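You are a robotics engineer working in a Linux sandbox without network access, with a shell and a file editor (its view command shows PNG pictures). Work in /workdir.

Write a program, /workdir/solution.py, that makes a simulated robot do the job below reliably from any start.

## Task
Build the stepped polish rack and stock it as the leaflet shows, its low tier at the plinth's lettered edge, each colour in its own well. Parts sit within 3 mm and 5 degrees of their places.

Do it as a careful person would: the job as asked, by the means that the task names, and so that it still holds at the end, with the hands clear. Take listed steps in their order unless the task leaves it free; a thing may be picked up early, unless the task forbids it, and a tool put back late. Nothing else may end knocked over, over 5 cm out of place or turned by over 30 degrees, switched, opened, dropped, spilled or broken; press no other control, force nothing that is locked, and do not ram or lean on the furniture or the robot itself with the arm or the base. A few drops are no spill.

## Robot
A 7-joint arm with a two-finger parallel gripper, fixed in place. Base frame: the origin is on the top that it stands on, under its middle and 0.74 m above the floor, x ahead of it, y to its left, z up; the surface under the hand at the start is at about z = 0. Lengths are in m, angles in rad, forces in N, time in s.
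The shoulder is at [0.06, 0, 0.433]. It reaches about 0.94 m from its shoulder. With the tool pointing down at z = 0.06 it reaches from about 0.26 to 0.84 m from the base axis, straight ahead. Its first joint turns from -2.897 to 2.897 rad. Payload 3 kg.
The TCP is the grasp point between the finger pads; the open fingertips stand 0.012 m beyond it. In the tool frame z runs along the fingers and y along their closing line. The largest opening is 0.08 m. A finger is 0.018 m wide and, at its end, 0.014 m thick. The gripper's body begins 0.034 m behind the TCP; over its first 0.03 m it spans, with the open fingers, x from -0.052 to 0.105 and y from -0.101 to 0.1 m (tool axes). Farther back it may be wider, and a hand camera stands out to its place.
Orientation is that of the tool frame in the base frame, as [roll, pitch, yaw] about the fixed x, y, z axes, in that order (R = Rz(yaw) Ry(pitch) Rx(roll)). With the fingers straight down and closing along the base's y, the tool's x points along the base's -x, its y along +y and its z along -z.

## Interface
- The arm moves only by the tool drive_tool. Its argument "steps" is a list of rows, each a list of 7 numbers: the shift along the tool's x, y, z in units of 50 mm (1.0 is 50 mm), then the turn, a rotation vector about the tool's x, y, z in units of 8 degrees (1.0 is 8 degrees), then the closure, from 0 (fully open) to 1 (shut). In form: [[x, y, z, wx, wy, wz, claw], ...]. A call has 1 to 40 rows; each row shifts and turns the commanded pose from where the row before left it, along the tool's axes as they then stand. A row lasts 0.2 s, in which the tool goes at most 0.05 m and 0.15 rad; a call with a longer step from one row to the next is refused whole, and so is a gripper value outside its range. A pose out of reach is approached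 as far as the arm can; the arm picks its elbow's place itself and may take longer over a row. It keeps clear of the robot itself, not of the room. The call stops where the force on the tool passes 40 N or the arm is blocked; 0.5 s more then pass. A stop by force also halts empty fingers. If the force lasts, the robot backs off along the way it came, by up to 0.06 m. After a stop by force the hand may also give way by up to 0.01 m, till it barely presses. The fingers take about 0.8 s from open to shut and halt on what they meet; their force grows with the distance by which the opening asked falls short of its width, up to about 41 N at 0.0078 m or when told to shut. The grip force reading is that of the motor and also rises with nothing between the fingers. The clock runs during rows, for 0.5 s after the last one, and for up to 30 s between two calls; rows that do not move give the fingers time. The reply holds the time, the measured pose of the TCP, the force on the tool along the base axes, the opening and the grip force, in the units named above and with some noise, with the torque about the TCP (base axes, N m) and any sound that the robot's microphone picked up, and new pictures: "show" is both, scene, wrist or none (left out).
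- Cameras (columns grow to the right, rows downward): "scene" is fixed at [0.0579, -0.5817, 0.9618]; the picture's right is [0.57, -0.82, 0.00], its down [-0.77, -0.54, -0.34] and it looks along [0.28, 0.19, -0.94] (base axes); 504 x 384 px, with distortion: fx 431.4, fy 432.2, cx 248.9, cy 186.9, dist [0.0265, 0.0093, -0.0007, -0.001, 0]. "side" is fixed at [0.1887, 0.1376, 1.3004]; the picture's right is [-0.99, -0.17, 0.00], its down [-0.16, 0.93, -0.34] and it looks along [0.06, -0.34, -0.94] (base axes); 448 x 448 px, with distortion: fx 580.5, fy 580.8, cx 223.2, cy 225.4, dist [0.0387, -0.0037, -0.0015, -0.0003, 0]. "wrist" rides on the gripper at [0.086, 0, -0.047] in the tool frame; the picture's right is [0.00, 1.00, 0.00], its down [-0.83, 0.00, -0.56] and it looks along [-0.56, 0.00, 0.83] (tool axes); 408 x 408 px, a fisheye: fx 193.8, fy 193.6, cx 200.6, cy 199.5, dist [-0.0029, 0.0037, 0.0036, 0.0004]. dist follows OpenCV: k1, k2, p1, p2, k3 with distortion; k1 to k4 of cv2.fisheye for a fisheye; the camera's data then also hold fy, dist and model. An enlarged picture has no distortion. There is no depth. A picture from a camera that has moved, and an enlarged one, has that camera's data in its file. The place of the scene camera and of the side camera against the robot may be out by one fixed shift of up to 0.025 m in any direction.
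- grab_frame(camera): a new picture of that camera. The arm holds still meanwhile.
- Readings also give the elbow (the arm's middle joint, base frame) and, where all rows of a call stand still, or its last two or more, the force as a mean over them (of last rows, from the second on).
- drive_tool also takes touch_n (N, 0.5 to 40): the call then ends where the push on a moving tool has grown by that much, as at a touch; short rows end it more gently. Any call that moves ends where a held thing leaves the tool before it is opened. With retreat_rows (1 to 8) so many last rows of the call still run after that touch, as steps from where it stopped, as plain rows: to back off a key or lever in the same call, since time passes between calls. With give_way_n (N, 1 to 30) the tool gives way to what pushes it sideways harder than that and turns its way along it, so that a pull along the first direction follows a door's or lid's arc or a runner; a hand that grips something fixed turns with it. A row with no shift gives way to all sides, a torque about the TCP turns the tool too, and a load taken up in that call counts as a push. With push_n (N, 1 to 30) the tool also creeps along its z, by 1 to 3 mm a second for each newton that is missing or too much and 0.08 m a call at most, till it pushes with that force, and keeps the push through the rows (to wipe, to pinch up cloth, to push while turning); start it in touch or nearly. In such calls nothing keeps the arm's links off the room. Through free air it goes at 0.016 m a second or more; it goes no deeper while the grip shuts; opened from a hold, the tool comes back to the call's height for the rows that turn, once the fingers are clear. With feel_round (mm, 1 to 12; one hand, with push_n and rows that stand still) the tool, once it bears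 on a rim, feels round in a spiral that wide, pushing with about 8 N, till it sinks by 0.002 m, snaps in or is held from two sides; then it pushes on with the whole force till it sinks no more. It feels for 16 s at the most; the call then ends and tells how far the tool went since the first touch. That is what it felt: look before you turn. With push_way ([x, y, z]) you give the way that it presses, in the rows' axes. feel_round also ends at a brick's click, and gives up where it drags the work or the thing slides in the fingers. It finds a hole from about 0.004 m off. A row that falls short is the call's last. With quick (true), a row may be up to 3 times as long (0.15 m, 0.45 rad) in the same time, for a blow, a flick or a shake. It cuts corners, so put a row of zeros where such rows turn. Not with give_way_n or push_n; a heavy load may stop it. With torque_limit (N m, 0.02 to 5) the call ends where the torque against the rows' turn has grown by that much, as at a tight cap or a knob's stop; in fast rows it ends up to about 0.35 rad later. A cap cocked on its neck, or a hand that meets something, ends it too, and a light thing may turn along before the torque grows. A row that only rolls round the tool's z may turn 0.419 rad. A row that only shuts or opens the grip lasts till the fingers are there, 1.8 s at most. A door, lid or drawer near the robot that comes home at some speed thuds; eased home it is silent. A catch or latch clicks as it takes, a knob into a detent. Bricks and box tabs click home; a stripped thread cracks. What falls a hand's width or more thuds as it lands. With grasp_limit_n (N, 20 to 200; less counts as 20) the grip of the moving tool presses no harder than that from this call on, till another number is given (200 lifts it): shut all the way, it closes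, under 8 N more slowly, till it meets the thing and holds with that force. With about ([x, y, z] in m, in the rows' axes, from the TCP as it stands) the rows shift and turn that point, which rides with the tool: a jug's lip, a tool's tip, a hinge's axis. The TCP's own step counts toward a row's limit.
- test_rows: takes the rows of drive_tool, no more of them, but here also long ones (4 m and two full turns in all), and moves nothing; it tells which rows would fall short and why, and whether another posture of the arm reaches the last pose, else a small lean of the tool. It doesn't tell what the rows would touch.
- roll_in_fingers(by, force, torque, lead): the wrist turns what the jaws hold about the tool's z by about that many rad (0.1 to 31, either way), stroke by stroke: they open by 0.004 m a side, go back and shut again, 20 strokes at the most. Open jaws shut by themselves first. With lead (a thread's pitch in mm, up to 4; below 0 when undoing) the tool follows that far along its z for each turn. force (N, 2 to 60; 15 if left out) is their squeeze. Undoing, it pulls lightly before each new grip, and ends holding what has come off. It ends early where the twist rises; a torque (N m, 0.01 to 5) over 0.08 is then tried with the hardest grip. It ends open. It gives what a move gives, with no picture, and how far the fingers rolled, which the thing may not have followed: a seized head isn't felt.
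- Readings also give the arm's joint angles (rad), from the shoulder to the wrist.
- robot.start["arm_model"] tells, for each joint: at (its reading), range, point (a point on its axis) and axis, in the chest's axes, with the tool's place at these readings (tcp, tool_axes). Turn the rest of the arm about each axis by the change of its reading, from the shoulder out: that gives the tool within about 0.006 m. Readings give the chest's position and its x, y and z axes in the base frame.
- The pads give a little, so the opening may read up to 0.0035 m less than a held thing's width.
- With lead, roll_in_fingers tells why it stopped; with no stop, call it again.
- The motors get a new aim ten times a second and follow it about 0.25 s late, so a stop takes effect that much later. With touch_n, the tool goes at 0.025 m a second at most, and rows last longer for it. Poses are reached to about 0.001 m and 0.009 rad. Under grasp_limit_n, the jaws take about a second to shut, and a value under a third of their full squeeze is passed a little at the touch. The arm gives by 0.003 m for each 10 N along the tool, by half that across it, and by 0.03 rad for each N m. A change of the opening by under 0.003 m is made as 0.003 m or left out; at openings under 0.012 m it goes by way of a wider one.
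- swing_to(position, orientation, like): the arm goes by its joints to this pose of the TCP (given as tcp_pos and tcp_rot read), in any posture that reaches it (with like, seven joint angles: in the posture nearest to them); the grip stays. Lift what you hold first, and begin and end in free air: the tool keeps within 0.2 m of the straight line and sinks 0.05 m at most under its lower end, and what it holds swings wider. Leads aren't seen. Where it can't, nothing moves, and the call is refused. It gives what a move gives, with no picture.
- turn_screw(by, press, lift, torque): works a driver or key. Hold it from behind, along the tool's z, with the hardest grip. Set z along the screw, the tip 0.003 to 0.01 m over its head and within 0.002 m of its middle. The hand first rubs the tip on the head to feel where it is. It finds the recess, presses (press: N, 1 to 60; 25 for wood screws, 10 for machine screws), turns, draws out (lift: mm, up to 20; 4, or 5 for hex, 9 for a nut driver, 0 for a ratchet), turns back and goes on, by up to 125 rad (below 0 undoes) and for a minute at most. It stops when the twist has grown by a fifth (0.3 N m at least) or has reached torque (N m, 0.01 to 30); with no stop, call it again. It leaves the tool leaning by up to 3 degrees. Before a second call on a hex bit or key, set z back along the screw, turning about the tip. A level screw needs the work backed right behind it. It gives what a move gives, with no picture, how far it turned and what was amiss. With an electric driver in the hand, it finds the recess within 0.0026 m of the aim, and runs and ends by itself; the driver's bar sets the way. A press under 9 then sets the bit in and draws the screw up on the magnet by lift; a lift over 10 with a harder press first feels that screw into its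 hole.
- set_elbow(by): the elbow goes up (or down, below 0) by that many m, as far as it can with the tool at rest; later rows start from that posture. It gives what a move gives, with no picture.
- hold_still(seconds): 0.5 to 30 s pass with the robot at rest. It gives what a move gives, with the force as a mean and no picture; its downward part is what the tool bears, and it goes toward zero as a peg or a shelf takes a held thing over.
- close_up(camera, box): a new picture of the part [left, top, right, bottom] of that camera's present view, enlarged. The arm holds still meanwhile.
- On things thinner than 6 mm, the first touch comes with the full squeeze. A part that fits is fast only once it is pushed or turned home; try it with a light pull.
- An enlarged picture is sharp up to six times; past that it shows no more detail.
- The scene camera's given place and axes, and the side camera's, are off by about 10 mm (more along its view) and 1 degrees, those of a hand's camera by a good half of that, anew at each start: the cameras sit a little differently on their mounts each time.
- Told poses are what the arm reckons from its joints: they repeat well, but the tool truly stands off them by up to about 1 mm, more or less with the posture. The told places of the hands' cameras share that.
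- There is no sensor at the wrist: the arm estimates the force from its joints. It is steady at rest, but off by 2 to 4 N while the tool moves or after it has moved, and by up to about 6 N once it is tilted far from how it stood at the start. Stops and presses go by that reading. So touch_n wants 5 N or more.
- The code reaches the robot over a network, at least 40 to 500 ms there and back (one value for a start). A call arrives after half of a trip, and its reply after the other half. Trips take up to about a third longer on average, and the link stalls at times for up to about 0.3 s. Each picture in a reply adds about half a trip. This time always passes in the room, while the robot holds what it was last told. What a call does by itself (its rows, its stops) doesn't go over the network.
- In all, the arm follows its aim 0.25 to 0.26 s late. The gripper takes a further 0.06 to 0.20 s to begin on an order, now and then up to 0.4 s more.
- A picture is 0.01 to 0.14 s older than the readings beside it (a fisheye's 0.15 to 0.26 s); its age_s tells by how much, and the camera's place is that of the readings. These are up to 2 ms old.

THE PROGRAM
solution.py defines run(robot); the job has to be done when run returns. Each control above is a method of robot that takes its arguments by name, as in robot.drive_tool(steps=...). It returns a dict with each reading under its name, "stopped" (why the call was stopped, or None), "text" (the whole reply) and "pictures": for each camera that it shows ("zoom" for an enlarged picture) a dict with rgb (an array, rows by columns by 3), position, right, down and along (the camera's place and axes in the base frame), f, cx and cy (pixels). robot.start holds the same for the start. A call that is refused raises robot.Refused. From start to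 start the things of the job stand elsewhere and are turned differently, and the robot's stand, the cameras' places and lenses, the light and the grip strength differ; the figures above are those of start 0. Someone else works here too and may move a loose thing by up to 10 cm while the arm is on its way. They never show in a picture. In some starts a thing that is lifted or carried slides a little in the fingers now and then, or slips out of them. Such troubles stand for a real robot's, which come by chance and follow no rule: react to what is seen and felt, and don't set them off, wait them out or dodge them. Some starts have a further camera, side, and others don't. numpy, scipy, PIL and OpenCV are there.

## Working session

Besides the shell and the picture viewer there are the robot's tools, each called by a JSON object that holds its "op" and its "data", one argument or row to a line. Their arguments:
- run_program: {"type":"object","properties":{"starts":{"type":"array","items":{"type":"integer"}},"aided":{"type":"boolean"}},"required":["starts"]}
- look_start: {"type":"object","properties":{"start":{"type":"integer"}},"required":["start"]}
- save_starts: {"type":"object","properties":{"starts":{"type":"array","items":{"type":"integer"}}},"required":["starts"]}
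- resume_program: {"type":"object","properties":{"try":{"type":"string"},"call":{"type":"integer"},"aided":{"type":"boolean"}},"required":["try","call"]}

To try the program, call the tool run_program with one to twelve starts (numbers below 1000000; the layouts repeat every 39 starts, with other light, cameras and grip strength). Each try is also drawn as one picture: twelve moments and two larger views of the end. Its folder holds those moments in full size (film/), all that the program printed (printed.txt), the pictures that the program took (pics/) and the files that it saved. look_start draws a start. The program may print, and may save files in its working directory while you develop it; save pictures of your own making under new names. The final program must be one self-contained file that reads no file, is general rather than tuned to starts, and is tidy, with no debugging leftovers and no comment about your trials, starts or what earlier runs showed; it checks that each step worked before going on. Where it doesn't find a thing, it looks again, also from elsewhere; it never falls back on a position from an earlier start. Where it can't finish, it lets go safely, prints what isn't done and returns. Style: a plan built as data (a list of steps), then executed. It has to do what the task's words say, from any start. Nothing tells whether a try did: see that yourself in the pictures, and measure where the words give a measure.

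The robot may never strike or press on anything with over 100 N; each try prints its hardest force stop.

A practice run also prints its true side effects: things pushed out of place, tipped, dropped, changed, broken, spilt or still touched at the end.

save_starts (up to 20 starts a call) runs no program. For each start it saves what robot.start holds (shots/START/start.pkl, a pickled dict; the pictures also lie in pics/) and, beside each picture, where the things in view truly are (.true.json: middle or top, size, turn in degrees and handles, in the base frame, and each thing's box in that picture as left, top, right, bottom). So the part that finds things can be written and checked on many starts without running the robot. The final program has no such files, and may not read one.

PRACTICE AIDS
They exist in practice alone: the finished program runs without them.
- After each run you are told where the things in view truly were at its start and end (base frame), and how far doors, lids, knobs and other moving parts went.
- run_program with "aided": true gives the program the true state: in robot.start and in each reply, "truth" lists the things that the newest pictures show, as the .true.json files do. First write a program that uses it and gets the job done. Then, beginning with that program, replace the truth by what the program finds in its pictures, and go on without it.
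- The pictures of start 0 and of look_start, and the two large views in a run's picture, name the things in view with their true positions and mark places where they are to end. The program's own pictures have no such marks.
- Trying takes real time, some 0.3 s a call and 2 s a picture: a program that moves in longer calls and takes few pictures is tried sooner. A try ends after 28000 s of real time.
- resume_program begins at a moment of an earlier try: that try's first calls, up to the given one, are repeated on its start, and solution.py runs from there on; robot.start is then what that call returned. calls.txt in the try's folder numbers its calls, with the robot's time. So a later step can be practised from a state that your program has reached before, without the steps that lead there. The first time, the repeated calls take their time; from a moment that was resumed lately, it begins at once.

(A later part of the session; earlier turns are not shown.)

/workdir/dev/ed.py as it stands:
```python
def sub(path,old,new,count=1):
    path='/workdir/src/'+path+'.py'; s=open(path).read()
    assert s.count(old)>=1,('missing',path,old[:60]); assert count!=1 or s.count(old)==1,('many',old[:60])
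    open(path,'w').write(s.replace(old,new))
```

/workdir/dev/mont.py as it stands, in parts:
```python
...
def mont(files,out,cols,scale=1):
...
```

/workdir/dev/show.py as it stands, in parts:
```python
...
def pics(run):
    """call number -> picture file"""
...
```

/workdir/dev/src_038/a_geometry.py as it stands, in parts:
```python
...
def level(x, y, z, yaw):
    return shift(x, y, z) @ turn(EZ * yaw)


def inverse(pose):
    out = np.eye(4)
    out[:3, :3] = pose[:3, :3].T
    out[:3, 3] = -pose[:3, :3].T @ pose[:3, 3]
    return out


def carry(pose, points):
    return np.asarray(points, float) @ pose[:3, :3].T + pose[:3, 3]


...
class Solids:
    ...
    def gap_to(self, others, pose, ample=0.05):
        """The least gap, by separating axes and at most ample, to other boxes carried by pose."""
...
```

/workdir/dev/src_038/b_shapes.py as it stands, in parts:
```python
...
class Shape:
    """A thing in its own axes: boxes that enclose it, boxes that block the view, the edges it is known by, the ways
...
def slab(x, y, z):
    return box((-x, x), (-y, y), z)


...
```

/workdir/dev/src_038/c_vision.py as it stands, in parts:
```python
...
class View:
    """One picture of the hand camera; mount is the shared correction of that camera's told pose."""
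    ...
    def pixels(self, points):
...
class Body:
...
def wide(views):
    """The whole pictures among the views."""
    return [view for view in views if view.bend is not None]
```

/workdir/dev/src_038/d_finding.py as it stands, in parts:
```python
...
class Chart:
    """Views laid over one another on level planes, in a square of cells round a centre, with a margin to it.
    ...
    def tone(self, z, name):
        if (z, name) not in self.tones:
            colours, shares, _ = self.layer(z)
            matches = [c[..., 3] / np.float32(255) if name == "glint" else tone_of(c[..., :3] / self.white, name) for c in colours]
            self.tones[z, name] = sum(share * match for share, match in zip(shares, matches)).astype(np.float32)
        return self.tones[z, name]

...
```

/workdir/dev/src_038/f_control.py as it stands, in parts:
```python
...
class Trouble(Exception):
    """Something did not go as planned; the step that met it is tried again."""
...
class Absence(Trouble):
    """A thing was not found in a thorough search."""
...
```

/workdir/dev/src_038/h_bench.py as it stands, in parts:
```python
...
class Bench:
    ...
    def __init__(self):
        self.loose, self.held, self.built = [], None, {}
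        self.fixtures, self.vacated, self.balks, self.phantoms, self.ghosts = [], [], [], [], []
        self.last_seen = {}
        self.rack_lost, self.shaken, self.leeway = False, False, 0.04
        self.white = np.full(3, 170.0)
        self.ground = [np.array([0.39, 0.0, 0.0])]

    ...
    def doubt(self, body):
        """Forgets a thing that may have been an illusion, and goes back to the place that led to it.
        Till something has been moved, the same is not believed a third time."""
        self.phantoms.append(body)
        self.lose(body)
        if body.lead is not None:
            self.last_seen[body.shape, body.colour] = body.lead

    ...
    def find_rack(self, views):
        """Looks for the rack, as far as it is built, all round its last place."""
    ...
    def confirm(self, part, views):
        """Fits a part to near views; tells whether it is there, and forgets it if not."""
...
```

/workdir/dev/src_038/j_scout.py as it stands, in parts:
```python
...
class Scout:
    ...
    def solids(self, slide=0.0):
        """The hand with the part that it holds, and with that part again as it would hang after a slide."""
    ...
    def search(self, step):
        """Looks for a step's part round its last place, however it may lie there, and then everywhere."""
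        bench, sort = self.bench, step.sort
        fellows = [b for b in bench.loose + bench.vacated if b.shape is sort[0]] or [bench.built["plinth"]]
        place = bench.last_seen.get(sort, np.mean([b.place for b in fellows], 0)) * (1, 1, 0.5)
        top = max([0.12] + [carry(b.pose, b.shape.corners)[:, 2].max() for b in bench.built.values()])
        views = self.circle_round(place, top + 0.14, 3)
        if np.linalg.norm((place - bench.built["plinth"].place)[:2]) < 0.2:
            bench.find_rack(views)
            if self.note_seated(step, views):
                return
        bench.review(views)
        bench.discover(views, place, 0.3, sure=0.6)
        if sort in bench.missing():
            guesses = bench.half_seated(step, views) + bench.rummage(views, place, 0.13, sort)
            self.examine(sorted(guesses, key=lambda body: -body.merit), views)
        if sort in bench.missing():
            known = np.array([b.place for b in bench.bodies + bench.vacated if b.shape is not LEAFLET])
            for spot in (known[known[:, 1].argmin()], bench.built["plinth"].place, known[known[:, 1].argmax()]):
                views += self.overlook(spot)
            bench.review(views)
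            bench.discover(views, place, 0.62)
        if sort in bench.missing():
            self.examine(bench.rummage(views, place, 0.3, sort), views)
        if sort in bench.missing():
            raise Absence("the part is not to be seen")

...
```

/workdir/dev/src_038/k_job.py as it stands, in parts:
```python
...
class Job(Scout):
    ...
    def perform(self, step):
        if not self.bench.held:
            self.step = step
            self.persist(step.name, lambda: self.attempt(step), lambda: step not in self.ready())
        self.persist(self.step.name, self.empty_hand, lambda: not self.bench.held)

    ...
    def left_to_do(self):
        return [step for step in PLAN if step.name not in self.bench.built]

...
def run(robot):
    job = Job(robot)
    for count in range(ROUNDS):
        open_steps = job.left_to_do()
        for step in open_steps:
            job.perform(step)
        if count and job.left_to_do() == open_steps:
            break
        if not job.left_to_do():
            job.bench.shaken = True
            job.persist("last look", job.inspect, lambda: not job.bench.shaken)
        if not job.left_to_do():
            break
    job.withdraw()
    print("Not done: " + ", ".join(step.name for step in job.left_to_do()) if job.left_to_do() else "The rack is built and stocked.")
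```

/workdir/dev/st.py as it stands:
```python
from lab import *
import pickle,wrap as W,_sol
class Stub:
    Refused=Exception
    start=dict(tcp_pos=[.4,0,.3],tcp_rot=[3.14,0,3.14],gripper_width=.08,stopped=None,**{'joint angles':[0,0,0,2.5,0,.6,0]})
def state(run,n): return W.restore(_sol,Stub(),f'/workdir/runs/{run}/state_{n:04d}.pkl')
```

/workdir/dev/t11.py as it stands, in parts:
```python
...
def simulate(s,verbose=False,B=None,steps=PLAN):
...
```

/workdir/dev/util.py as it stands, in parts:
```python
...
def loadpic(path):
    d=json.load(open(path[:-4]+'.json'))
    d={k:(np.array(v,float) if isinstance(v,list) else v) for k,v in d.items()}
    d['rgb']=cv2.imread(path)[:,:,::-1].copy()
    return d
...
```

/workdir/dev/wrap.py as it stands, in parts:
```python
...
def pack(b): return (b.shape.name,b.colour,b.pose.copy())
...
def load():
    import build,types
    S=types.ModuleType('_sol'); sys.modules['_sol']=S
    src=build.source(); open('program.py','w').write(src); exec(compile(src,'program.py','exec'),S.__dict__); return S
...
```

View /workdir/view/a.png

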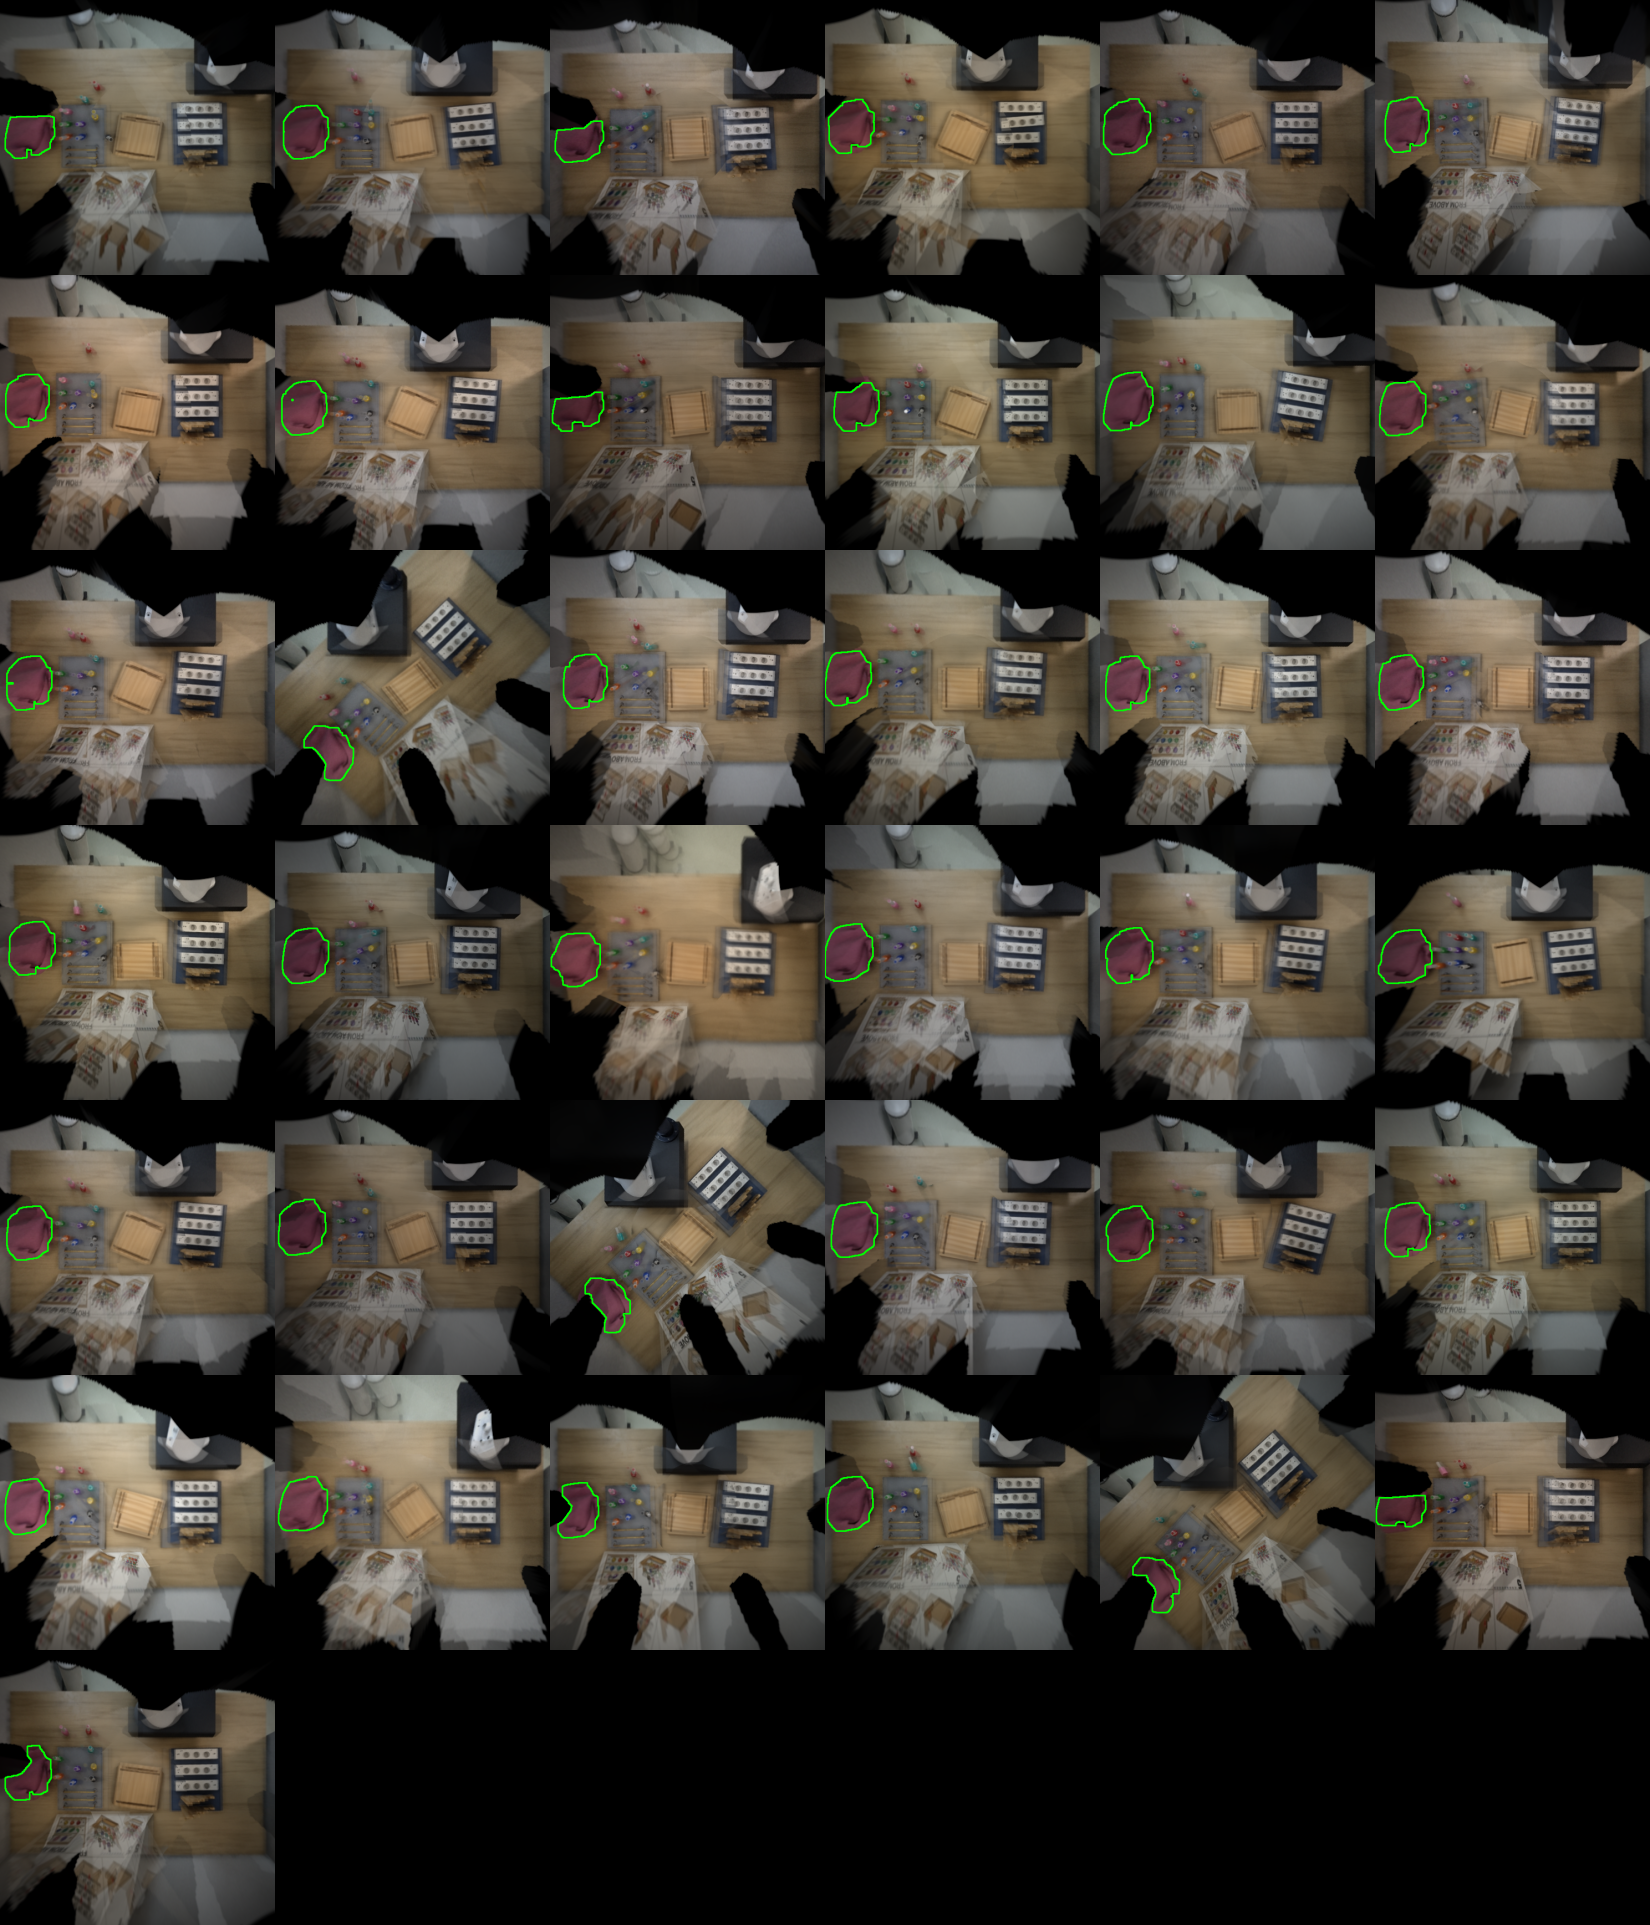

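```bash
cd /workdir/dev && cat > p1.py <<'E'
from ed import sub
sub('d_finding','''"white": (0, 999, (-9, 0.17), (-0.6, 9))}''','''"white": (0, 999, (-9, 0.17), (-0.6, 9)),
         "cloth": (5, 16, (0.24, 9), (-9, 9))}''')
sub('d_finding','''def upright(body, shifts, turns):''','''def cloth_in(chart):
    """The skirt and the crown of the heap of cloth that a chart shows, if any."""
    patch = cv2.morphologyEx(np.uint8(chart.tone(0.04, "cloth") > 0.5), cv2.MORPH_OPEN, np.ones((15, 15)))
    outlines = cv2.findContours(patch.T.copy(), cv2.RETR_EXTERNAL, cv2.CHAIN_APPROX_SIMPLE)[0]
    for centre, size, angle in map(cv2.minAreaRect, outlines):
        if 0.11 < min(size) * CELL and max(size) * CELL < 0.35:
            pose = level(*chart.corner + np.array(centre) * CELL, 0, angle * DEG)
            return [Body(Shape("cloth", [slab(*np.array(size) * CELL / 2 - inset, (0, top))]), pose) for inset, top in ((0.02, 0.05), (0.045, 0.09))]
    return []


def upright(body, shifts, turns):''')
sub('h_bench','''        self.fixtures, self.vacated, self.balks, self.phantoms, self.ghosts = [], [], [], [], []''','''        self.fixtures, self.cloth, self.vacated, self.balks, self.phantoms, self.ghosts = [], [], [], [], [], []''')
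sub('h_bench','''self.bodies + self.fixtures + self.ghosts if b not in without''','''self.bodies + self.fixtures + self.cloth + self.ghosts if b not in without''')
sub('j_scout','''        bench.loose.remove(plinth)
''','''        bench.cloth = cloth_in(Chart(wide(views), plinth.place, 0.62, bench.white, 0))
        bench.loose.remove(plinth)
''')
sub('k_job','''        if not bench.confirm(part, views):
''','''        if not bench.confirm(part, views):
            bench.balks.append(arm.goal)
''')
sub('k_job','''        for part in parts:
            bench.doubt(part)
''','''        if bench.cloth:
            bench.cloth.pop(0)
            raise Trouble("the hand may have to brush the cloth")
        for part in parts:
            bench.doubt(part)
''')
E
python3 p1.py && cat > t89.py <<'E'
from t11 import *
from show import pics
import st,pickle
def cloth(run,B,M):
    P=pics(run); calls=[l.split() for l in open(f'/workdir/runs/{run}/calls.txt')]
    end=next(int(c[0]) for c in calls[4:] if c[3]=='drive_tool' and int(c[0])>14)
    V=[View(loadpic(P[n]),.08,M) for n in sorted(P) if n<end]
    return cloth_in(Chart(wide(V),B.built['plinth'].place,.62,B.white,0))
for a in sys.argv[1:]:
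    run,_,n=a.partition(':')
    if not n:
        ns=[int(f[-8:-4]) for f in sorted(glob.glob(f'/workdir/runs/{run}/state_*.pkl'))]
        n=next(n for n in ns if 'top tier' in st.state(run,n).bench.built)
    for c in (0,1):
        J=st.state(run,int(n)); B=J.bench
        if c: B.cloth=cloth(run,B,J.arm.mount); print('   ',B.cloth[0].place,B.cloth[0].shape.solids[0][1], 'nearest',min(B.cloth[0].shape.body.gap_to(b.shape.body,inverse(B.cloth[0].pose)@b.pose) for b in B.loose))
        simulate(a,True,B,[s for s in PLAN if s.name not in B.built])
E
OMP_NUM_THREADS=1 python3 t89.py 038_start166:428 038_start162 > o1.txt 2>&1 & OMP_NUM_THREADS=1 python3 t89.py 036_start128 036_start147 > o2.txt 2>&1; wait; cat o1.txt o2.txt
```

```text
038_start166:428 39s R:11.0+3.4+0.5/w15,62°/7,13/2p,2ppp gre:0.2+0.3+0.2/w15,15°/38,11/17p,28 tea:0.2+0.3+0.9/w15,15°/25,5/28,29 blu:0.1+0.4+0.7/w15,10°/12,5/29,28 pur:0.1+0.2+0.2/w15,10°/11,11/27,27 pin:0.0+0.2+0.3/w15,0°/50,9/35,27 bla:0.0+0.3+0.2/w15,0°/19,9/26,26
    [ 0.56 -0.14  0.03] [0.12 0.07 0.05] nearest -0.02200090155964047
038_start166:428 12s green bottle:FAIL tea:0.2+0.3+0.9/w15,15°/25,5/34,28 blu:0.1+0.4+0.7/w15,10°/12,5/29,28 pur:0.1+0.2+0.2/w15,10°/11,11/27,27 pin:0.0+0.2+0.3/w15,0°/24,9/35,27 bla:0.0+0.3+0.2/w15,0°/19,9/26,26
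038_start162 33s rl[30,7.5]:7.4+0.5+2.9/w4,2°/8,0/21,21ppp rm[46,-2.9]:4.5+1.1+0.8/w4,12°/5,7/21pp,27N rt[15,-3.0]:4.3+0.7+0.8/w4,2°/-5,8/20,31 red:0.2+0.4+2.2/w15,15°/13,9/26,34 ora:0.1+0.3+2.4/w15,10°/17,6/29,11ppN yel:0.1+0.5+2.0/w15,10°/16,5/20p,11ppN gre:0.1+0.4+0.3/w15,10°/12,12/27,27 tea:0.1+0.2+1.1/w15,10°/14,5/29,31 blu:0.1+0.2+1.0/w15,10°/26,5/29,26 pur:0.0+0.3+0.2/w15,0°/25,9/29,27 pin:0.0+0.3+0.3/w15,0°/50,9/27,27 bla:0.0+0.2+0.2/w15,0°/19,9/28,27
    [ 0.29 -0.5   0.03] [0.07 0.1  0.05] nearest 0.05
038_start162 32s rl[30,7.5]:7.4+0.5+2.9/w4,2°/8,0/21,21ppp rm[46,-2.9]:4.5+1.1+0.8/w4,12°/5,7/21pp,27N rt[15,-3.0]:4.3+0.7+0.8/w4,2°/-5,8/20,31 red:0.2+0.4+2.2/w15,15°/13,9/26,34 ora:0.1+0.3+2.4/w15,10°/17,6/29,11ppN yel:0.1+0.5+2.0/w15,10°/16,5/20p,11ppN gre:0.1+0.5+0.3/w15,10°/12,12/26,28 tea:0.1+0.2+1.1/w15,10°/14,5/29,31 blu:0.1+0.2+1.0/w15,10°/26,5/29,26 pur:0.0+0.3+0.2/w15,0°/25,9/29,27 pin:0.0+0.3+0.3/w15,0°/32,9/27,27 bla:0.0+0.2+0.2/w15,0°/19,9/28,27
036_start128 32s rl[15,7.5]:7.0+0.4+2.2/w4,2°/8,0/17,18pp rm[15,-3.0]:1.3+1.5+1.1/w4,2°/0,8/18pp,26 rt[0,0.0]:3.8+1.7+1.0/w4,2°/-1,11/31,29 red:0.0+0.2+0.8/w15,0°/20,9/36,33 ora:0.2+0.4+1.4/w15,15°/16,5/28,23 yel:0.2+0.2+2.2/w15,15°/14,5/27,6ppN gre:0.0+0.4+0.2/w15,0°/28,9/28,28 tea:0.2+0.2+0.9/w15,15°/19,5/31,33 blu:1.0+0.3+1.1/w15,30°/15,4/28,26 pur:0.0+0.2+0.3/w15,0°/32,9/32,27 pin:0.0+0.3+0.5/w15,0°/50,9/32,27 bla:0.2+0.2+0.3/w15,15°/33,8/27,27
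    [ 0.3  -0.61  0.03] [0.1  0.1  0.05] nearest 0.03170626917671393
036_start128 32s rl[15,7.5]:7.0+0.4+2.2/w4,2°/8,0/17,18pp rm[15,-3.0]:1.3+1.5+1.1/w4,2°/0,8/18pp,26 rt[0,0.0]:3.8+1.7+1.0/w4,2°/-1,11/31,29 red:0.0+0.2+0.8/w15,0°/20,9/36,33 ora:0.2+0.5+1.6/w15,15°/15,5/27,26 yel:0.2+0.2+2.2/w15,15°/14,5/27,6ppN gre:0.0+0.3+0.3/w15,0°/11,9/29,26 tea:0.1+0.3+1.2/w15,10°/18,5/28,33 blu:1.0+0.5+1.1/w15,30°/15,4/29,26 pur:0.0+0.2+0.3/w15,0°/32,9/32,27 pin:0.0+0.3+0.5/w15,0°/50,9/32,27 bla:0.2+0.2+0.3/w15,15°/33,8/27,27
036_start147 52s rl[15,7.5]:7.0+0.4+1.4/w4,2°/9,0/40,28 rm[15,0.0]:1.9+1.4+0.5/w4,2°/1,8/28,28 rt[30,0.0]:4.7+3.2+3.1/w4,12°/-3,10/27,31p red:0.1+0.6+0.1/w15,10°/11,12/35,35 ora:0.0+0.2+0.5/w15,0°/13,6/28,38 yel:0.1+0.7+0.6/w15,10°/11,6/29,29 gre:0.1+0.1+0.1/w15,10°/19,12/26,37 R:9.3+1.9+0.4/w15,90°/16,48/14,14pp R:10.8+0.3+1.1/w15,53°/20,5/14,27 tea:0.1+0.2+0.7/w15,10°/50,6/26,23 blu:0.1+0.2+0.7/w15,10°/34,5/27,29 pur:1.0+0.4+0.1/w15,30°/23,17/27,26 pin:1.0+0.3+0.6/w15,30°/50,7/27,30 bla:1.0+0.3+0.6/w15,30°/23,7/30,30
    [ 0.56 -0.13  0.03] [0.12 0.06 0.05] nearest 0.04274806952914127
036_start147 56s rl[15,7.5]:7.0+0.4+1.4/w4,2°/9,0/40,28 rm[15,0.0]:1.9+1.4+0.5/w4,2°/1,8/28,28 rt[30,0.0]:4.7+3.2+3.1/w4,12°/-3,10/27,31p red:0.1+0.6+0.1/w15,10°/11,12/35,35 ora:0.0+0.2+0.5/w15,0°/13,6/28,38 yel:0.1+0.7+0.6/w15,10°/11,6/29,29 gre:0.1+0.5+0.3/w15,10°/12,12/28,26 R:9.3+1.9+0.4/w15,90°/16,48/14,14 R:10.8+0.3+1.1/w15,53°/20,5/14,27 tea:0.1+0.2+0.7/w15,10°/50,6/26,23 blu:0.1+0.2+0.7/w15,10°/34,5/27,29 pur:1.0+0.4+0.1/w15,30°/23,17/27,26 pin:1.0+0.3+0.6/w15,30°/20,7/27,30 bla:1.0+0.3+0.6/w15,30°/23,7/30,30
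```

```bash
cd /workdir/dev && cat > p1.py <<'E'
from ed import sub
sub('k_job','''        if bench.cloth:
            bench.cloth.pop(0)
            raise Trouble("the hand may have to brush the cloth")
        for part in parts:
            bench.doubt(part)
        raise Absence("there is no way to take the part as it seems to lie")
''','''        if not bench.cloth:
            for part in parts:
                bench.doubt(part)
            raise Absence("there is no way to take the part as it seems to lie")
        print(f"{step.name}: the hand may have to brush the cloth")
        bench.cloth.pop(0)
''')
E
python3 p1.py && OMP_NUM_THREADS=1 python3 t89.py 038_start166:428 2>&1 | tail -3 | cut -c1-250
```

```text
green bottle: the hand may have to brush the cloth
green bottle: the hand may have to brush the cloth
038_start166:428 34s R:11.0+3.4+0.5/w15,62°/7,13/2p,2ppp gre:0.2+0.3+0.2/w15,15°/38,11/17p,28 tea:0.2+0.3+0.9/w15,15°/25,5/28,29 blu:0.1+0.4+0.7/w15,10°/12,5/29,28 pur:0.1+0.2+0.2/w15,10°/11,11/27,27 pin:0.0+0.2+0.3/w15,0°/50,9/35,27 bla:0.0+0.3+0.2/
```

```bash
cd /workdir/dev && cat > t90.py <<'E'
from show import *
import st
def cloth(run,B,M,more=()):
    P=pics(run); calls=[l.split() for l in open(f'/workdir/runs/{run}/calls.txt')]
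    end=next(int(c[0]) for c in calls[4:] if c[3]=='drive_tool' and int(c[0])>14)
    V=[View(loadpic(P[n]),.08,M) for n in (more or sorted(P)) if n<end or more]
    return cloth_in(Chart(wide(V),B.built['plinth'].place,.62,B.white,0))
run='038_start166'; J=st.state(run,428); B=J.bench; M=J.arm.mount
ims=[]
for more in ((),(414,417,420)):
  C=cloth(run,B,M,more)
  for n in (414,417,420):
    v=View(loadpic(pics(run)[n]),.08,M); im=cv2.resize(v.rgb,None,fx=2,fy=2,interpolation=cv2.INTER_CUBIC)[:,:,::-1].copy()
    for b,col in zip(C,((0,255,0),(255,255,0))):
        c=carry(b.pose,b.shape.corners)
        for i in range(8):
            for j in (1,2,4):
                if i&j==0: cv2.polylines(im,[np.int32(v.pixels(np.linspace(c[i],c[i|j],10))*2)],False,col,1,cv2.LINE_AA)
    ims.append(im)
mont(ims,'/workdir/view/a.png',3,.66)
E
rm -f ../view/a.png; OMP_NUM_THREADS=1 python3 t90.py
```

```text
(no output)
```

View /workdir/view/a.png

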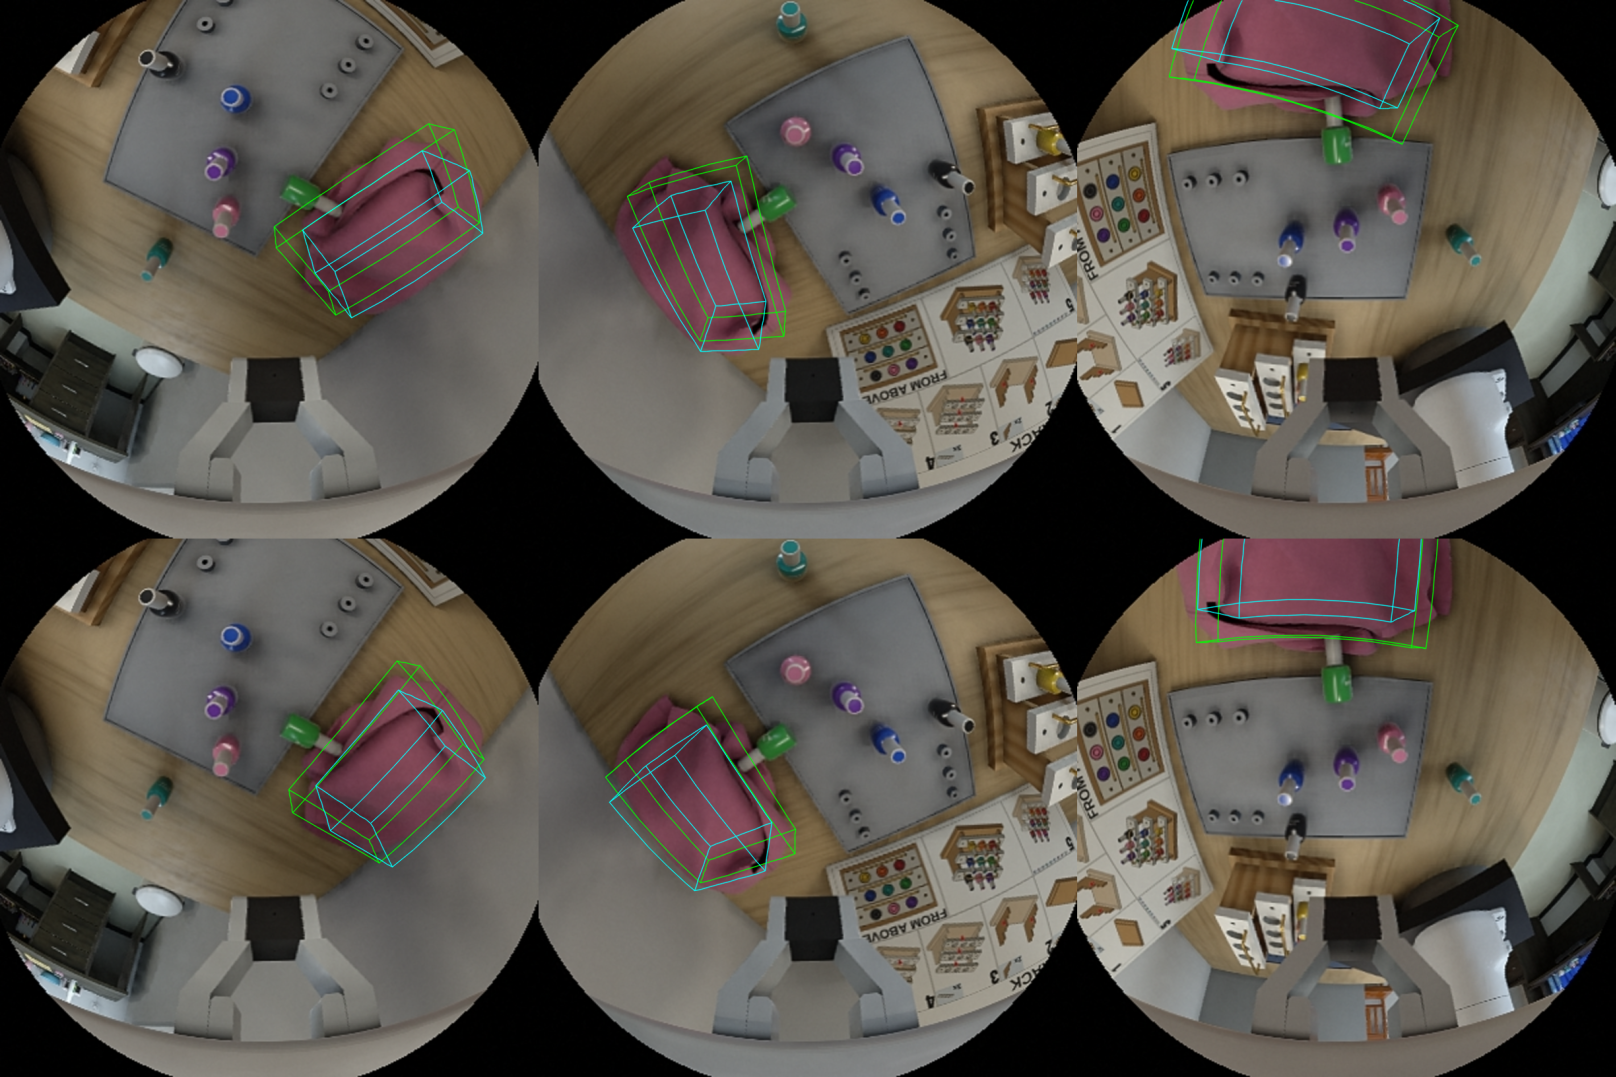

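```bash
cd /workdir/dev && cat > p1.py <<'E'
from ed import sub
sub('k_job','''        if not bench.cloth:
            for part in parts:
                bench.doubt(part)
            raise Absence("there is no way to take the part as it seems to lie")
        print(f"{step.name}: the hand may have to brush the cloth")
        bench.cloth.pop(0)
''','''        for part in parts:
            bench.doubt(part)
        raise Absence("there is no way to take the part as it seems to lie")
''')
sub('k_job','''        if count and job.left_to_do() == open_steps:
            break
''','''        if count and job.left_to_do() == open_steps and not job.bench.relent():
            break
''')
sub('h_bench','''self.bodies + self.fixtures + self.cloth + self.ghosts if b not in without], self.ground, self.balks)
''','''self.bodies + self.fixtures + self.cloth[self.brushed:] + self.ghosts if b not in without],
                    self.ground, self.balks)

    def note_cloth(self, views, centre, reach):
        self.cloth = cloth_in(Chart(wide(views), centre, reach, self.white, 0)) or self.cloth

    def relent(self):
        """Lets the hand brush some more of the cloth from now on, if there is any that it still keeps clear of."""
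        self.brushed, self.phantoms = self.brushed + 1, []
        return self.brushed <= len(self.cloth)
''')
sub('h_bench','''        self.rack_lost, self.shaken, self.leeway = False, False, 0.04
''','''        self.rack_lost, self.shaken, self.leeway, self.brushed = False, False, 0.04, 0
''')
sub('j_scout','''        bench.cloth = cloth_in(Chart(wide(views), plinth.place, 0.62, bench.white, 0))
''','''        bench.note_cloth(views, plinth.place, 0.62)
''')
sub('j_scout','''        if np.linalg.norm((place - bench.built["plinth"].place)[:2]) < 0.2:
            bench.find_rack(views)
''','''        if any(np.linalg.norm(place - heap.place) < 0.2 for heap in bench.cloth):
            bench.note_cloth(views, place, 0.35)
        if np.linalg.norm((place - bench.built["plinth"].place)[:2]) < 0.2:
            bench.find_rack(views)
''')
E
python3 p1.py && cat > t91.py <<'E'
from t11 import *
from show import pics
import st,pickle
def cloth(run,B,M,more=()):
    P=pics(run); calls=[l.split() for l in open(f'/workdir/runs/{run}/calls.txt')]
    end=next(int(c[0]) for c in calls[4:] if c[3]=='drive_tool' and int(c[0])>14)
    V=[View(loadpic(P[n]),.08,M) for n in (more or sorted(P)) if n<end or more]
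    B.note_cloth(V,B.built['plinth'].place,.62)
if len(sys.argv)>1:
  for more in ((),(414,417,420)):
    run='038_start166'; J=st.state(run,428); B=J.bench; cloth(run,B,J.arm.mount,more)
    left=[s for s in PLAN if s.name not in B.built]
    simulate(run,True,B,left[:1])
    J=st.state(run,428); B=J.bench; cloth(run,B,J.arm.mount,more)
    simulate(run,True,B,left[1:]+left[:1])
else:
  for run in sorted(r.split('/')[-1] for r in glob.glob('/workdir/runs/03[0135678]_*')):
    ns=[int(f[-8:-4]) for f in sorted(glob.glob(f'/workdir/runs/{run}/state_*.pkl'))]
    if len(ns)<2: continue
    J=st.state(run,ns[1]); B=J.bench; cloth(run,B,J.arm.mount)
    print(run[4:], '%.0f'%(1000*min(B.cloth[0].shape.body.gap_to(b.shape.body,inverse(B.cloth[0].pose)@b.pose) for b in B.loose)) if B.cloth else None,end='; ')
E
OMP_NUM_THREADS=1 python3 t91.py 1 > o1.txt 2>&1 & OMP_NUM_THREADS=1 python3 t91.py > o2.txt 2>&1; wait; cut -c1-420 o1.txt; cat o2.txt
```

```text
038_start166 1s green bottle:FAIL
038_start166 43s tea:0.2+0.3+0.2/w15,15°/25,11/34,28 blu:0.1+0.4+0.7/w15,10°/12,5/29,28 pur:0.1+0.2+0.2/w15,10°/11,11/27,27 pin:0.0+0.2+0.3/w15,0°/24,9/35,27 bla:0.0+0.3+0.2/w15,0°/19,9/26,26 R:10.4+3.2+0.4/w28,104°/1,16/15,17p R:10.2+1.5+0.7/w15,62°/7,13/32,23 gre:0.1+0.5+1.2/w15,10°/43,4/10,36
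038_start166 1s green bottle:FAIL
038_start166 36s tea:0.2+0.3+0.2/w15,15°/25,11/34,28 blu:0.1+0.4+0.7/w15,10°/12,5/29,28 pur:0.1+0.2+0.2/w15,10°/11,11/27,27 pin:0.0+0.2+0.3/w15,0°/36,9/35,27 bla:0.0+0.3+0.2/w15,0°/19,9/26,26 R:9.3+0.6+0.3/w28,90°/8,23/29,33 R:11.7+1.1+1.3/w15,53°/7,5/30,26 gre:0.1+0.2+1.2/w15,10°/29,4/23,35
start119 50; start50 46; start52 46; start59 41; start65 50; start85 50; start100 50; start101 46; start103 46; start93 13; start96 50; start97 43; start101 45; start106 23; start109 42; start110 50; start111 42; start112 50; start114 50; start115 50; start116 50; start149 50; start125 36; start128 32; start140 45; start143 50; start147 43; start156 50; start157 50; start159 50; start160 49; start161 50; start162 50; start165 50; start166 39; start168 50; start170 6; 
```

```bash
cd /workdir/dev && cat res.py devsol.py dropsol.py; sed -n 60,140p wrap.py | cut -c1-260
```

```text
"""writes a solution.py that goes on from the nearest of some saved states: res.py RUN:N ... [steps=k] [drop=p]"""
import sys
opt=dict(a.split('=') for a in sys.argv[1:] if '=' in a); k=int(opt.get('steps',99)); p=float(opt.get('drop',0))
paths=['/workdir/runs/%s/state_%04d.pkl'%(a.split(':')[0],int(a.split(':')[1])) for a in sys.argv[1:] if ':' in a]
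open('/workdir/solution.py','w').write(f'''import sys,pickle; sys.path.insert(0,'/workdir/dev')
import wrap, numpy as np
def run(robot):
    S=wrap.load()
    path=min({paths},key=lambda p:np.linalg.norm(pickle.load(open(p,'rb'))['goal'][:3,3]-robot.start['tcp_pos']))
    def go(r):
        job=wrap.restore(S,r,path)
        for step in [s for s in S.PLAN if s.name not in job.bench.built][:{k}]: job.perform(step)
    wrap.make(S,go,{dict(side=p,tier=p,rail=p,bottle=p) if p else None})[0](robot)
''')
import sys; sys.path.insert(0,'/workdir/dev')
import wrap
def run(robot):
    S=wrap.load(); wrap.make(S)[0](robot)
import sys; sys.path.insert(0,'/workdir/dev')
import wrap
def run(robot):
    S=wrap.load(); wrap.make(S,None,dict(side=.5,tier=.4,rail=.4,bottle=.2))[0](robot)
    def ontook(job,r,kind,tr): job._g0=tr.grasp.pose.copy(); say('   took w %.1f F %s'%(job.arm.opening*1000,job.arm.robot.last.get('gripper_force')))
    around(S.Job,'take',ontake,ontook); around(S.Job,'attempt',onattempt); around(S.Job,'measure_grip',None,aftergrip)
    around(S.Job,'lower',None,lambda job,r,*a,**k:say('   lowered: short %.1f'%(r*1000),job.arm.robot.last.get('force')))
    note=S.Arm._note; SHORT=[]
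    def lnote(arm,reply,goal):
        try: return note(arm,reply,goal)
        finally:
            if goal is not None and not arm.stopped:
                g=S.gap(arm.pose,goal); SHORT.append(g)
                if g[0]>.001 or g[1]>.01: say('   #%d off goal by %.1f mm %.3f rad'%(arm.robot.n,g[0]*1000,g[1]),S.offset(goal,arm.pose)[:3]*1000,arm.joints)
    S.Arm._note=lnote
    def truth_of(job,step):
        name={'side':'stepped side','tier':'rack tier','rail':'guard rail','bottle':'gel polish'}[step.kind.shape.name]
        T=job.arm.robot.truth; T=T['things'] if isinstance(T,dict) else T
        known=[b for b in job.bench.bodies if b.shape is step.kind.shape]
        for t in T or []:
            if t['name']==name:
                d=min([np.linalg.norm(b.place-t['centre']) for b in known]+[1])
                if d>.004 or t['tilt']>3: say('   TRUTH',name,np.array(t['centre'])*1000,'yaw',t['yaw'],'tilt',t['tilt'],t['foot_top_z'],'nearest known %.0f mm'%(d*1000))
    search=S.Job.search
    def lsearch(job,step):
        try: search(job,step)
        finally: truth_of(job,step)
    S.Job.search=lsearch
    around(S.Job,'straighten',lambda job,r:say('   STRAIGHTEN'))
    if drops:
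        rng=np.random.default_rng(int(time.time()*1000)%2**31+os.getpid()); insert=S.Job.insert; seen=set()
        def dropping(job,step,leg):
            if step.name not in seen and rng.random()<drops.get(step.name,drops[step.kind.shape.name]):
                seen.add(step.name); arm=job.arm; u=rng.uniform(-.15,1.25); end=S.along(leg.way,leg.pose@job.grasp.pose)[-1]
                if u>1: job.travel(end,leg.joints)
                elif u>0:
                    here,stops,there=S.passage(job.bench.room(),job.solids(),arm.goal,arm.joints,end,leg.joints)
                    arm.move(*here); arm.swing(arm.joints+u*(stops[0]-arm.joints))
                say('INJECT drop of',step.name,'u %.2f'%u,arm.pose[:3,3]*1000,'#%d'%arm.robot.n)
                v=rng.normal(0,.25,2) if 0<u<1 else np.zeros(2); o=1-(job.grasp.width+.008)/.08
                arm.robot.drive_tool(steps=[[v[0],v[1],0,0,0,0,o]]*2+[[-v[0],-v[1],0,0,0,0,o]]*2)
                arm._note(arm.robot.drive_tool(steps=[[0]*6+[1]]),None)
            seen.add(step.name)
            return insert(job,step,leg)
        S.Job.insert=dropping
    def run(robot):
        t=time.time(); r=R(robot)
        try: (after or S.run)(r)
        except BaseException: say(traceback.format_exc()); print('EXC',traceback.format_exc()[-200:])
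        pickle.dump(FITS,open('fits.pkl','wb'))
        import resource; say('goal errors (50, 90, 99 %)',np.percentile(np.array(SHORT or [(0,0)])*1000,[50,90,99],axis=0).T.tolist()); pickle.dump(CALLS,open('calls.pkl','wb')); say('real %.0f s, cpu %.0f, rss %.0f MB, clock %.0f, calls %d'%(time.time()-t,tim
    return run,say
def load():
    import build,types
    S=types.ModuleType('_sol'); sys.modules['_sol']=S
    src=build.source(); open('program.py','w').write(src); exec(compile(src,'program.py','exec'),S.__dict__); return S
def restore(S,robot,path):
    """a Job in the state saved at the beginning of an attempt"""
    d=pickle.load(open(path,'rb')); SH={s.name:s for s in (S.PLINTH,S.SIDE,S.TIER,S.RAIL,S.BOTTLE,S.LEAFLET,S.SIDE.holder,S.RAIL.holder)}; SH['holder']=S.SIDE.holder; SH['unseen']=S.UNSEEN.shape
    B=lambda t:S.Body(SH[t[0]],t[2],t[1],astray=len(t)>3 and t[3])
    job=S.Job(robot); b=job.bench
    b.loose=[B(t) for t in d['loose']]; b.built={k:B(t) for k,t in d['built'].items()}; b.vacated=[B(t) for t in d['vacated']]; b.fixtures=[B(t) for t in d['fixtures']]
    b.white,b.ground=d['white'],d['ground']; b.last_seen={(SH[k[0]],k[1]):v for k,v in d['last_seen'].items()}
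    job.arm.mount.pose,job.arm.goal,job.arm.claw=d['mount'],d['goal'],d['claw']
    return job
```

```bash
cd /workdir/dev && grep -n "last_seen" wrap.py | cut -c1-420
```

```text
56:        pickle.dump(dict(loose=[pack(x)+(x.astray,) for x in b.loose],built={k:pack(x) for k,x in b.built.items()},white=b.white,ground=b.ground,mount=job.arm.mount.pose,vacated=[pack(x) for x in b.vacated],fixtures=[pack(x) for x in b.fixtures],goal=job.arm.goal,claw=job.arm.claw,last_seen={(k[0].name,k[1]):v for k,v in b.last_seen.items()}),open('state_%04d.pkl'%job.arm.robot.n,'wb'))
118:    b.white,b.ground=d['white'],d['ground']; b.last_seen={(SH[k[0]],k[1]):v for k,v in d['last_seen'].items()}
```

```bash
cd /workdir/dev && python3 - <<'E'
s=open('wrap.py').read()
s=s.replace("pickle.dump(dict(loose=[pack(x)+(x.astray,)","pickle.dump(dict(cloth=[(x.shape.solids,x.pose) for x in b.cloth],loose=[pack(x)+(x.astray,)")
s=s.replace("    job.arm.mount.pose,job.arm.goal","    b.cloth=[S.Body(S.Shape('cloth',so),p) for so,p in d.get('cloth',[])]\n    job.arm.mount.pose,job.arm.goal")
open('wrap.py','w').write(s)
s=open('res.py').read()
s=s.replace("""        for step in [s for s in S.PLAN if s.name not in job.bench.built][:{k}]: job.perform(step)
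""","""        if {k}==99:
            J=S.Job; S.Job=lambda robot:job; S.run(r); S.Job=J; return
        for step in [s for s in S.PLAN if s.name not in job.bench.built][:{k}]: job.perform(step)
""")
open('res.py','w').write(s)
E
cat > t92.py <<'E'
from t11 import *
from show import pics
import st,pickle
run='038_start166'; J=st.state(run,411); B=J.bench; P=pics(run)
B.note_cloth([View(loadpic(P[n]),.08,J.arm.mount) for n in sorted(P) if n<19],B.built['plinth'].place,.62)
f=f'/workdir/runs/{run}/state_0411.pkl'; d=pickle.load(open(f,'rb')); d['cloth']=[(x.shape.solids,x.pose) for x in B.cloth]; pickle.dump(d,open(f,'wb')); print(len(B.cloth))
E
OMP_NUM_THREADS=1 python3 t92.py; python3 res.py 038_start166:411; cat ../solution.py; sed -n 409,413p ../runs/038_start166/calls.txt
```

```text
2
import sys,pickle; sys.path.insert(0,'/workdir/dev')
import wrap, numpy as np
def run(robot):
    S=wrap.load()
    path=min(['/workdir/runs/038_start166/state_0411.pkl'],key=lambda p:np.linalg.norm(pickle.load(open(p,'rb'))['goal'][:3,3]-robot.start['tcp_pos']))
    def go(r):
        job=wrap.restore(S,r,path)
        if 99==99:
            J=S.Job; S.Job=lambda robot:job; S.run(r); S.Job=J; return
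        for step in [s for s in S.PLAN if s.name not in job.bench.built][:99]: job.perform(step)
    wrap.make(S,go,None)[0](robot)
409 568.6 s drive_tool
410 569.5 s drive_tool
411 571.7 s drive_tool
412 574.5 s swing_to
413 575.6 s hold_still
```

{"op": "resume_program", "data": {
  "try": "038_start166",
  "call": 411,
  "aided": true
}}

```text
start 166: the program ran to its end; ended at 805 s after 187 calls; force stops 0; side effects: none; picture: runs/039_start166/film.png
truly, at the start (base frame, m): rack plinth middle [0.248, 0.222, 0.01], turned -48.0 degrees; stepped side middle [0.11, 0.458, 0.066], turned -137.0 degrees; stepped side middle [0.147, 0.492, 0.066], turned -137.0 degrees; rack tier middle [-0.038, 0.321, 0.016], turned -47.0 degrees; guard rail middle [0.456, 0.066, 0.026], turned -41.0 degrees; gel polish middle [0.342, -0.064, 0.042], turned -41.0 degrees; gel polish middle [0.468, -0.021, 0.042], turned -41.0 degrees; gel polish middle [0.354, -0.01, 0.042], turned 150.0 degrees; rack tier middle [0.016, 0.371, 0.016], turned -47.0 degrees; guard rail middle [0.479, 0.092, 0.026], turned -41.0 degrees; gel polish middle [0.429, -0.064, 0.042], turned -41.0 degrees; gel polish middle [0.281, -0.129, 0.034], turned 125.0 degrees; gel polish middle [0.418, 0.023, 0.042], turned -41.0 degrees; rack tier middle [0.07, 0.421, 0.016], turned -47.0 degrees; guard rail middle [0.502, 0.118, 0.026], turned -41.0 degrees; gel polish middle [0.391, -0.035, 0.042], turned -129.0 degrees
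truly, at the end (base frame, m): rack plinth middle [0.257, 0.23, 0.01], turned -48.0 degrees; stepped side middle [0.314, 0.167, 0.065], turned -48.0 degrees; stepped side middle [0.2, 0.293, 0.065], turned -48.0 degrees; rack tier middle [0.257, 0.229, 0.084], turned -47.0 degrees; guard rail middle [0.207, 0.185, 0.063], turned 132.0 degrees; gel polish middle [0.19, 0.233, 0.079], turned 18.0 degrees; gel polish middle [0.222, 0.198, 0.079], turned 13.0 degrees; gel polish middle [0.253, 0.164, 0.079], turned -134.0 degrees; rack tier middle [0.219, 0.196, 0.049], turned -48.0 degrees; guard rail middle [0.245, 0.218, 0.098], turned -47.0 degrees; gel polish middle [0.228, 0.267, 0.114], turned 5.0 degrees; gel polish middle [0.259, 0.232, 0.114], turned -160.0 degrees; gel polish middle [0.291, 0.197, 0.114], turned 3.0 degrees; rack tier middle [0.294, 0.264, 0.118], turned -48.0 degrees; guard rail middle [0.282, 0.253, 0.133], turned 132.0 degrees; gel polish middle [0.265, 0.301, 0.149], turned -103.0 degrees
another viewpoint is needed: the arm falls short (the held thing left the tool; the commanded pose is now the measured one)
The rack is built and stocked.
```

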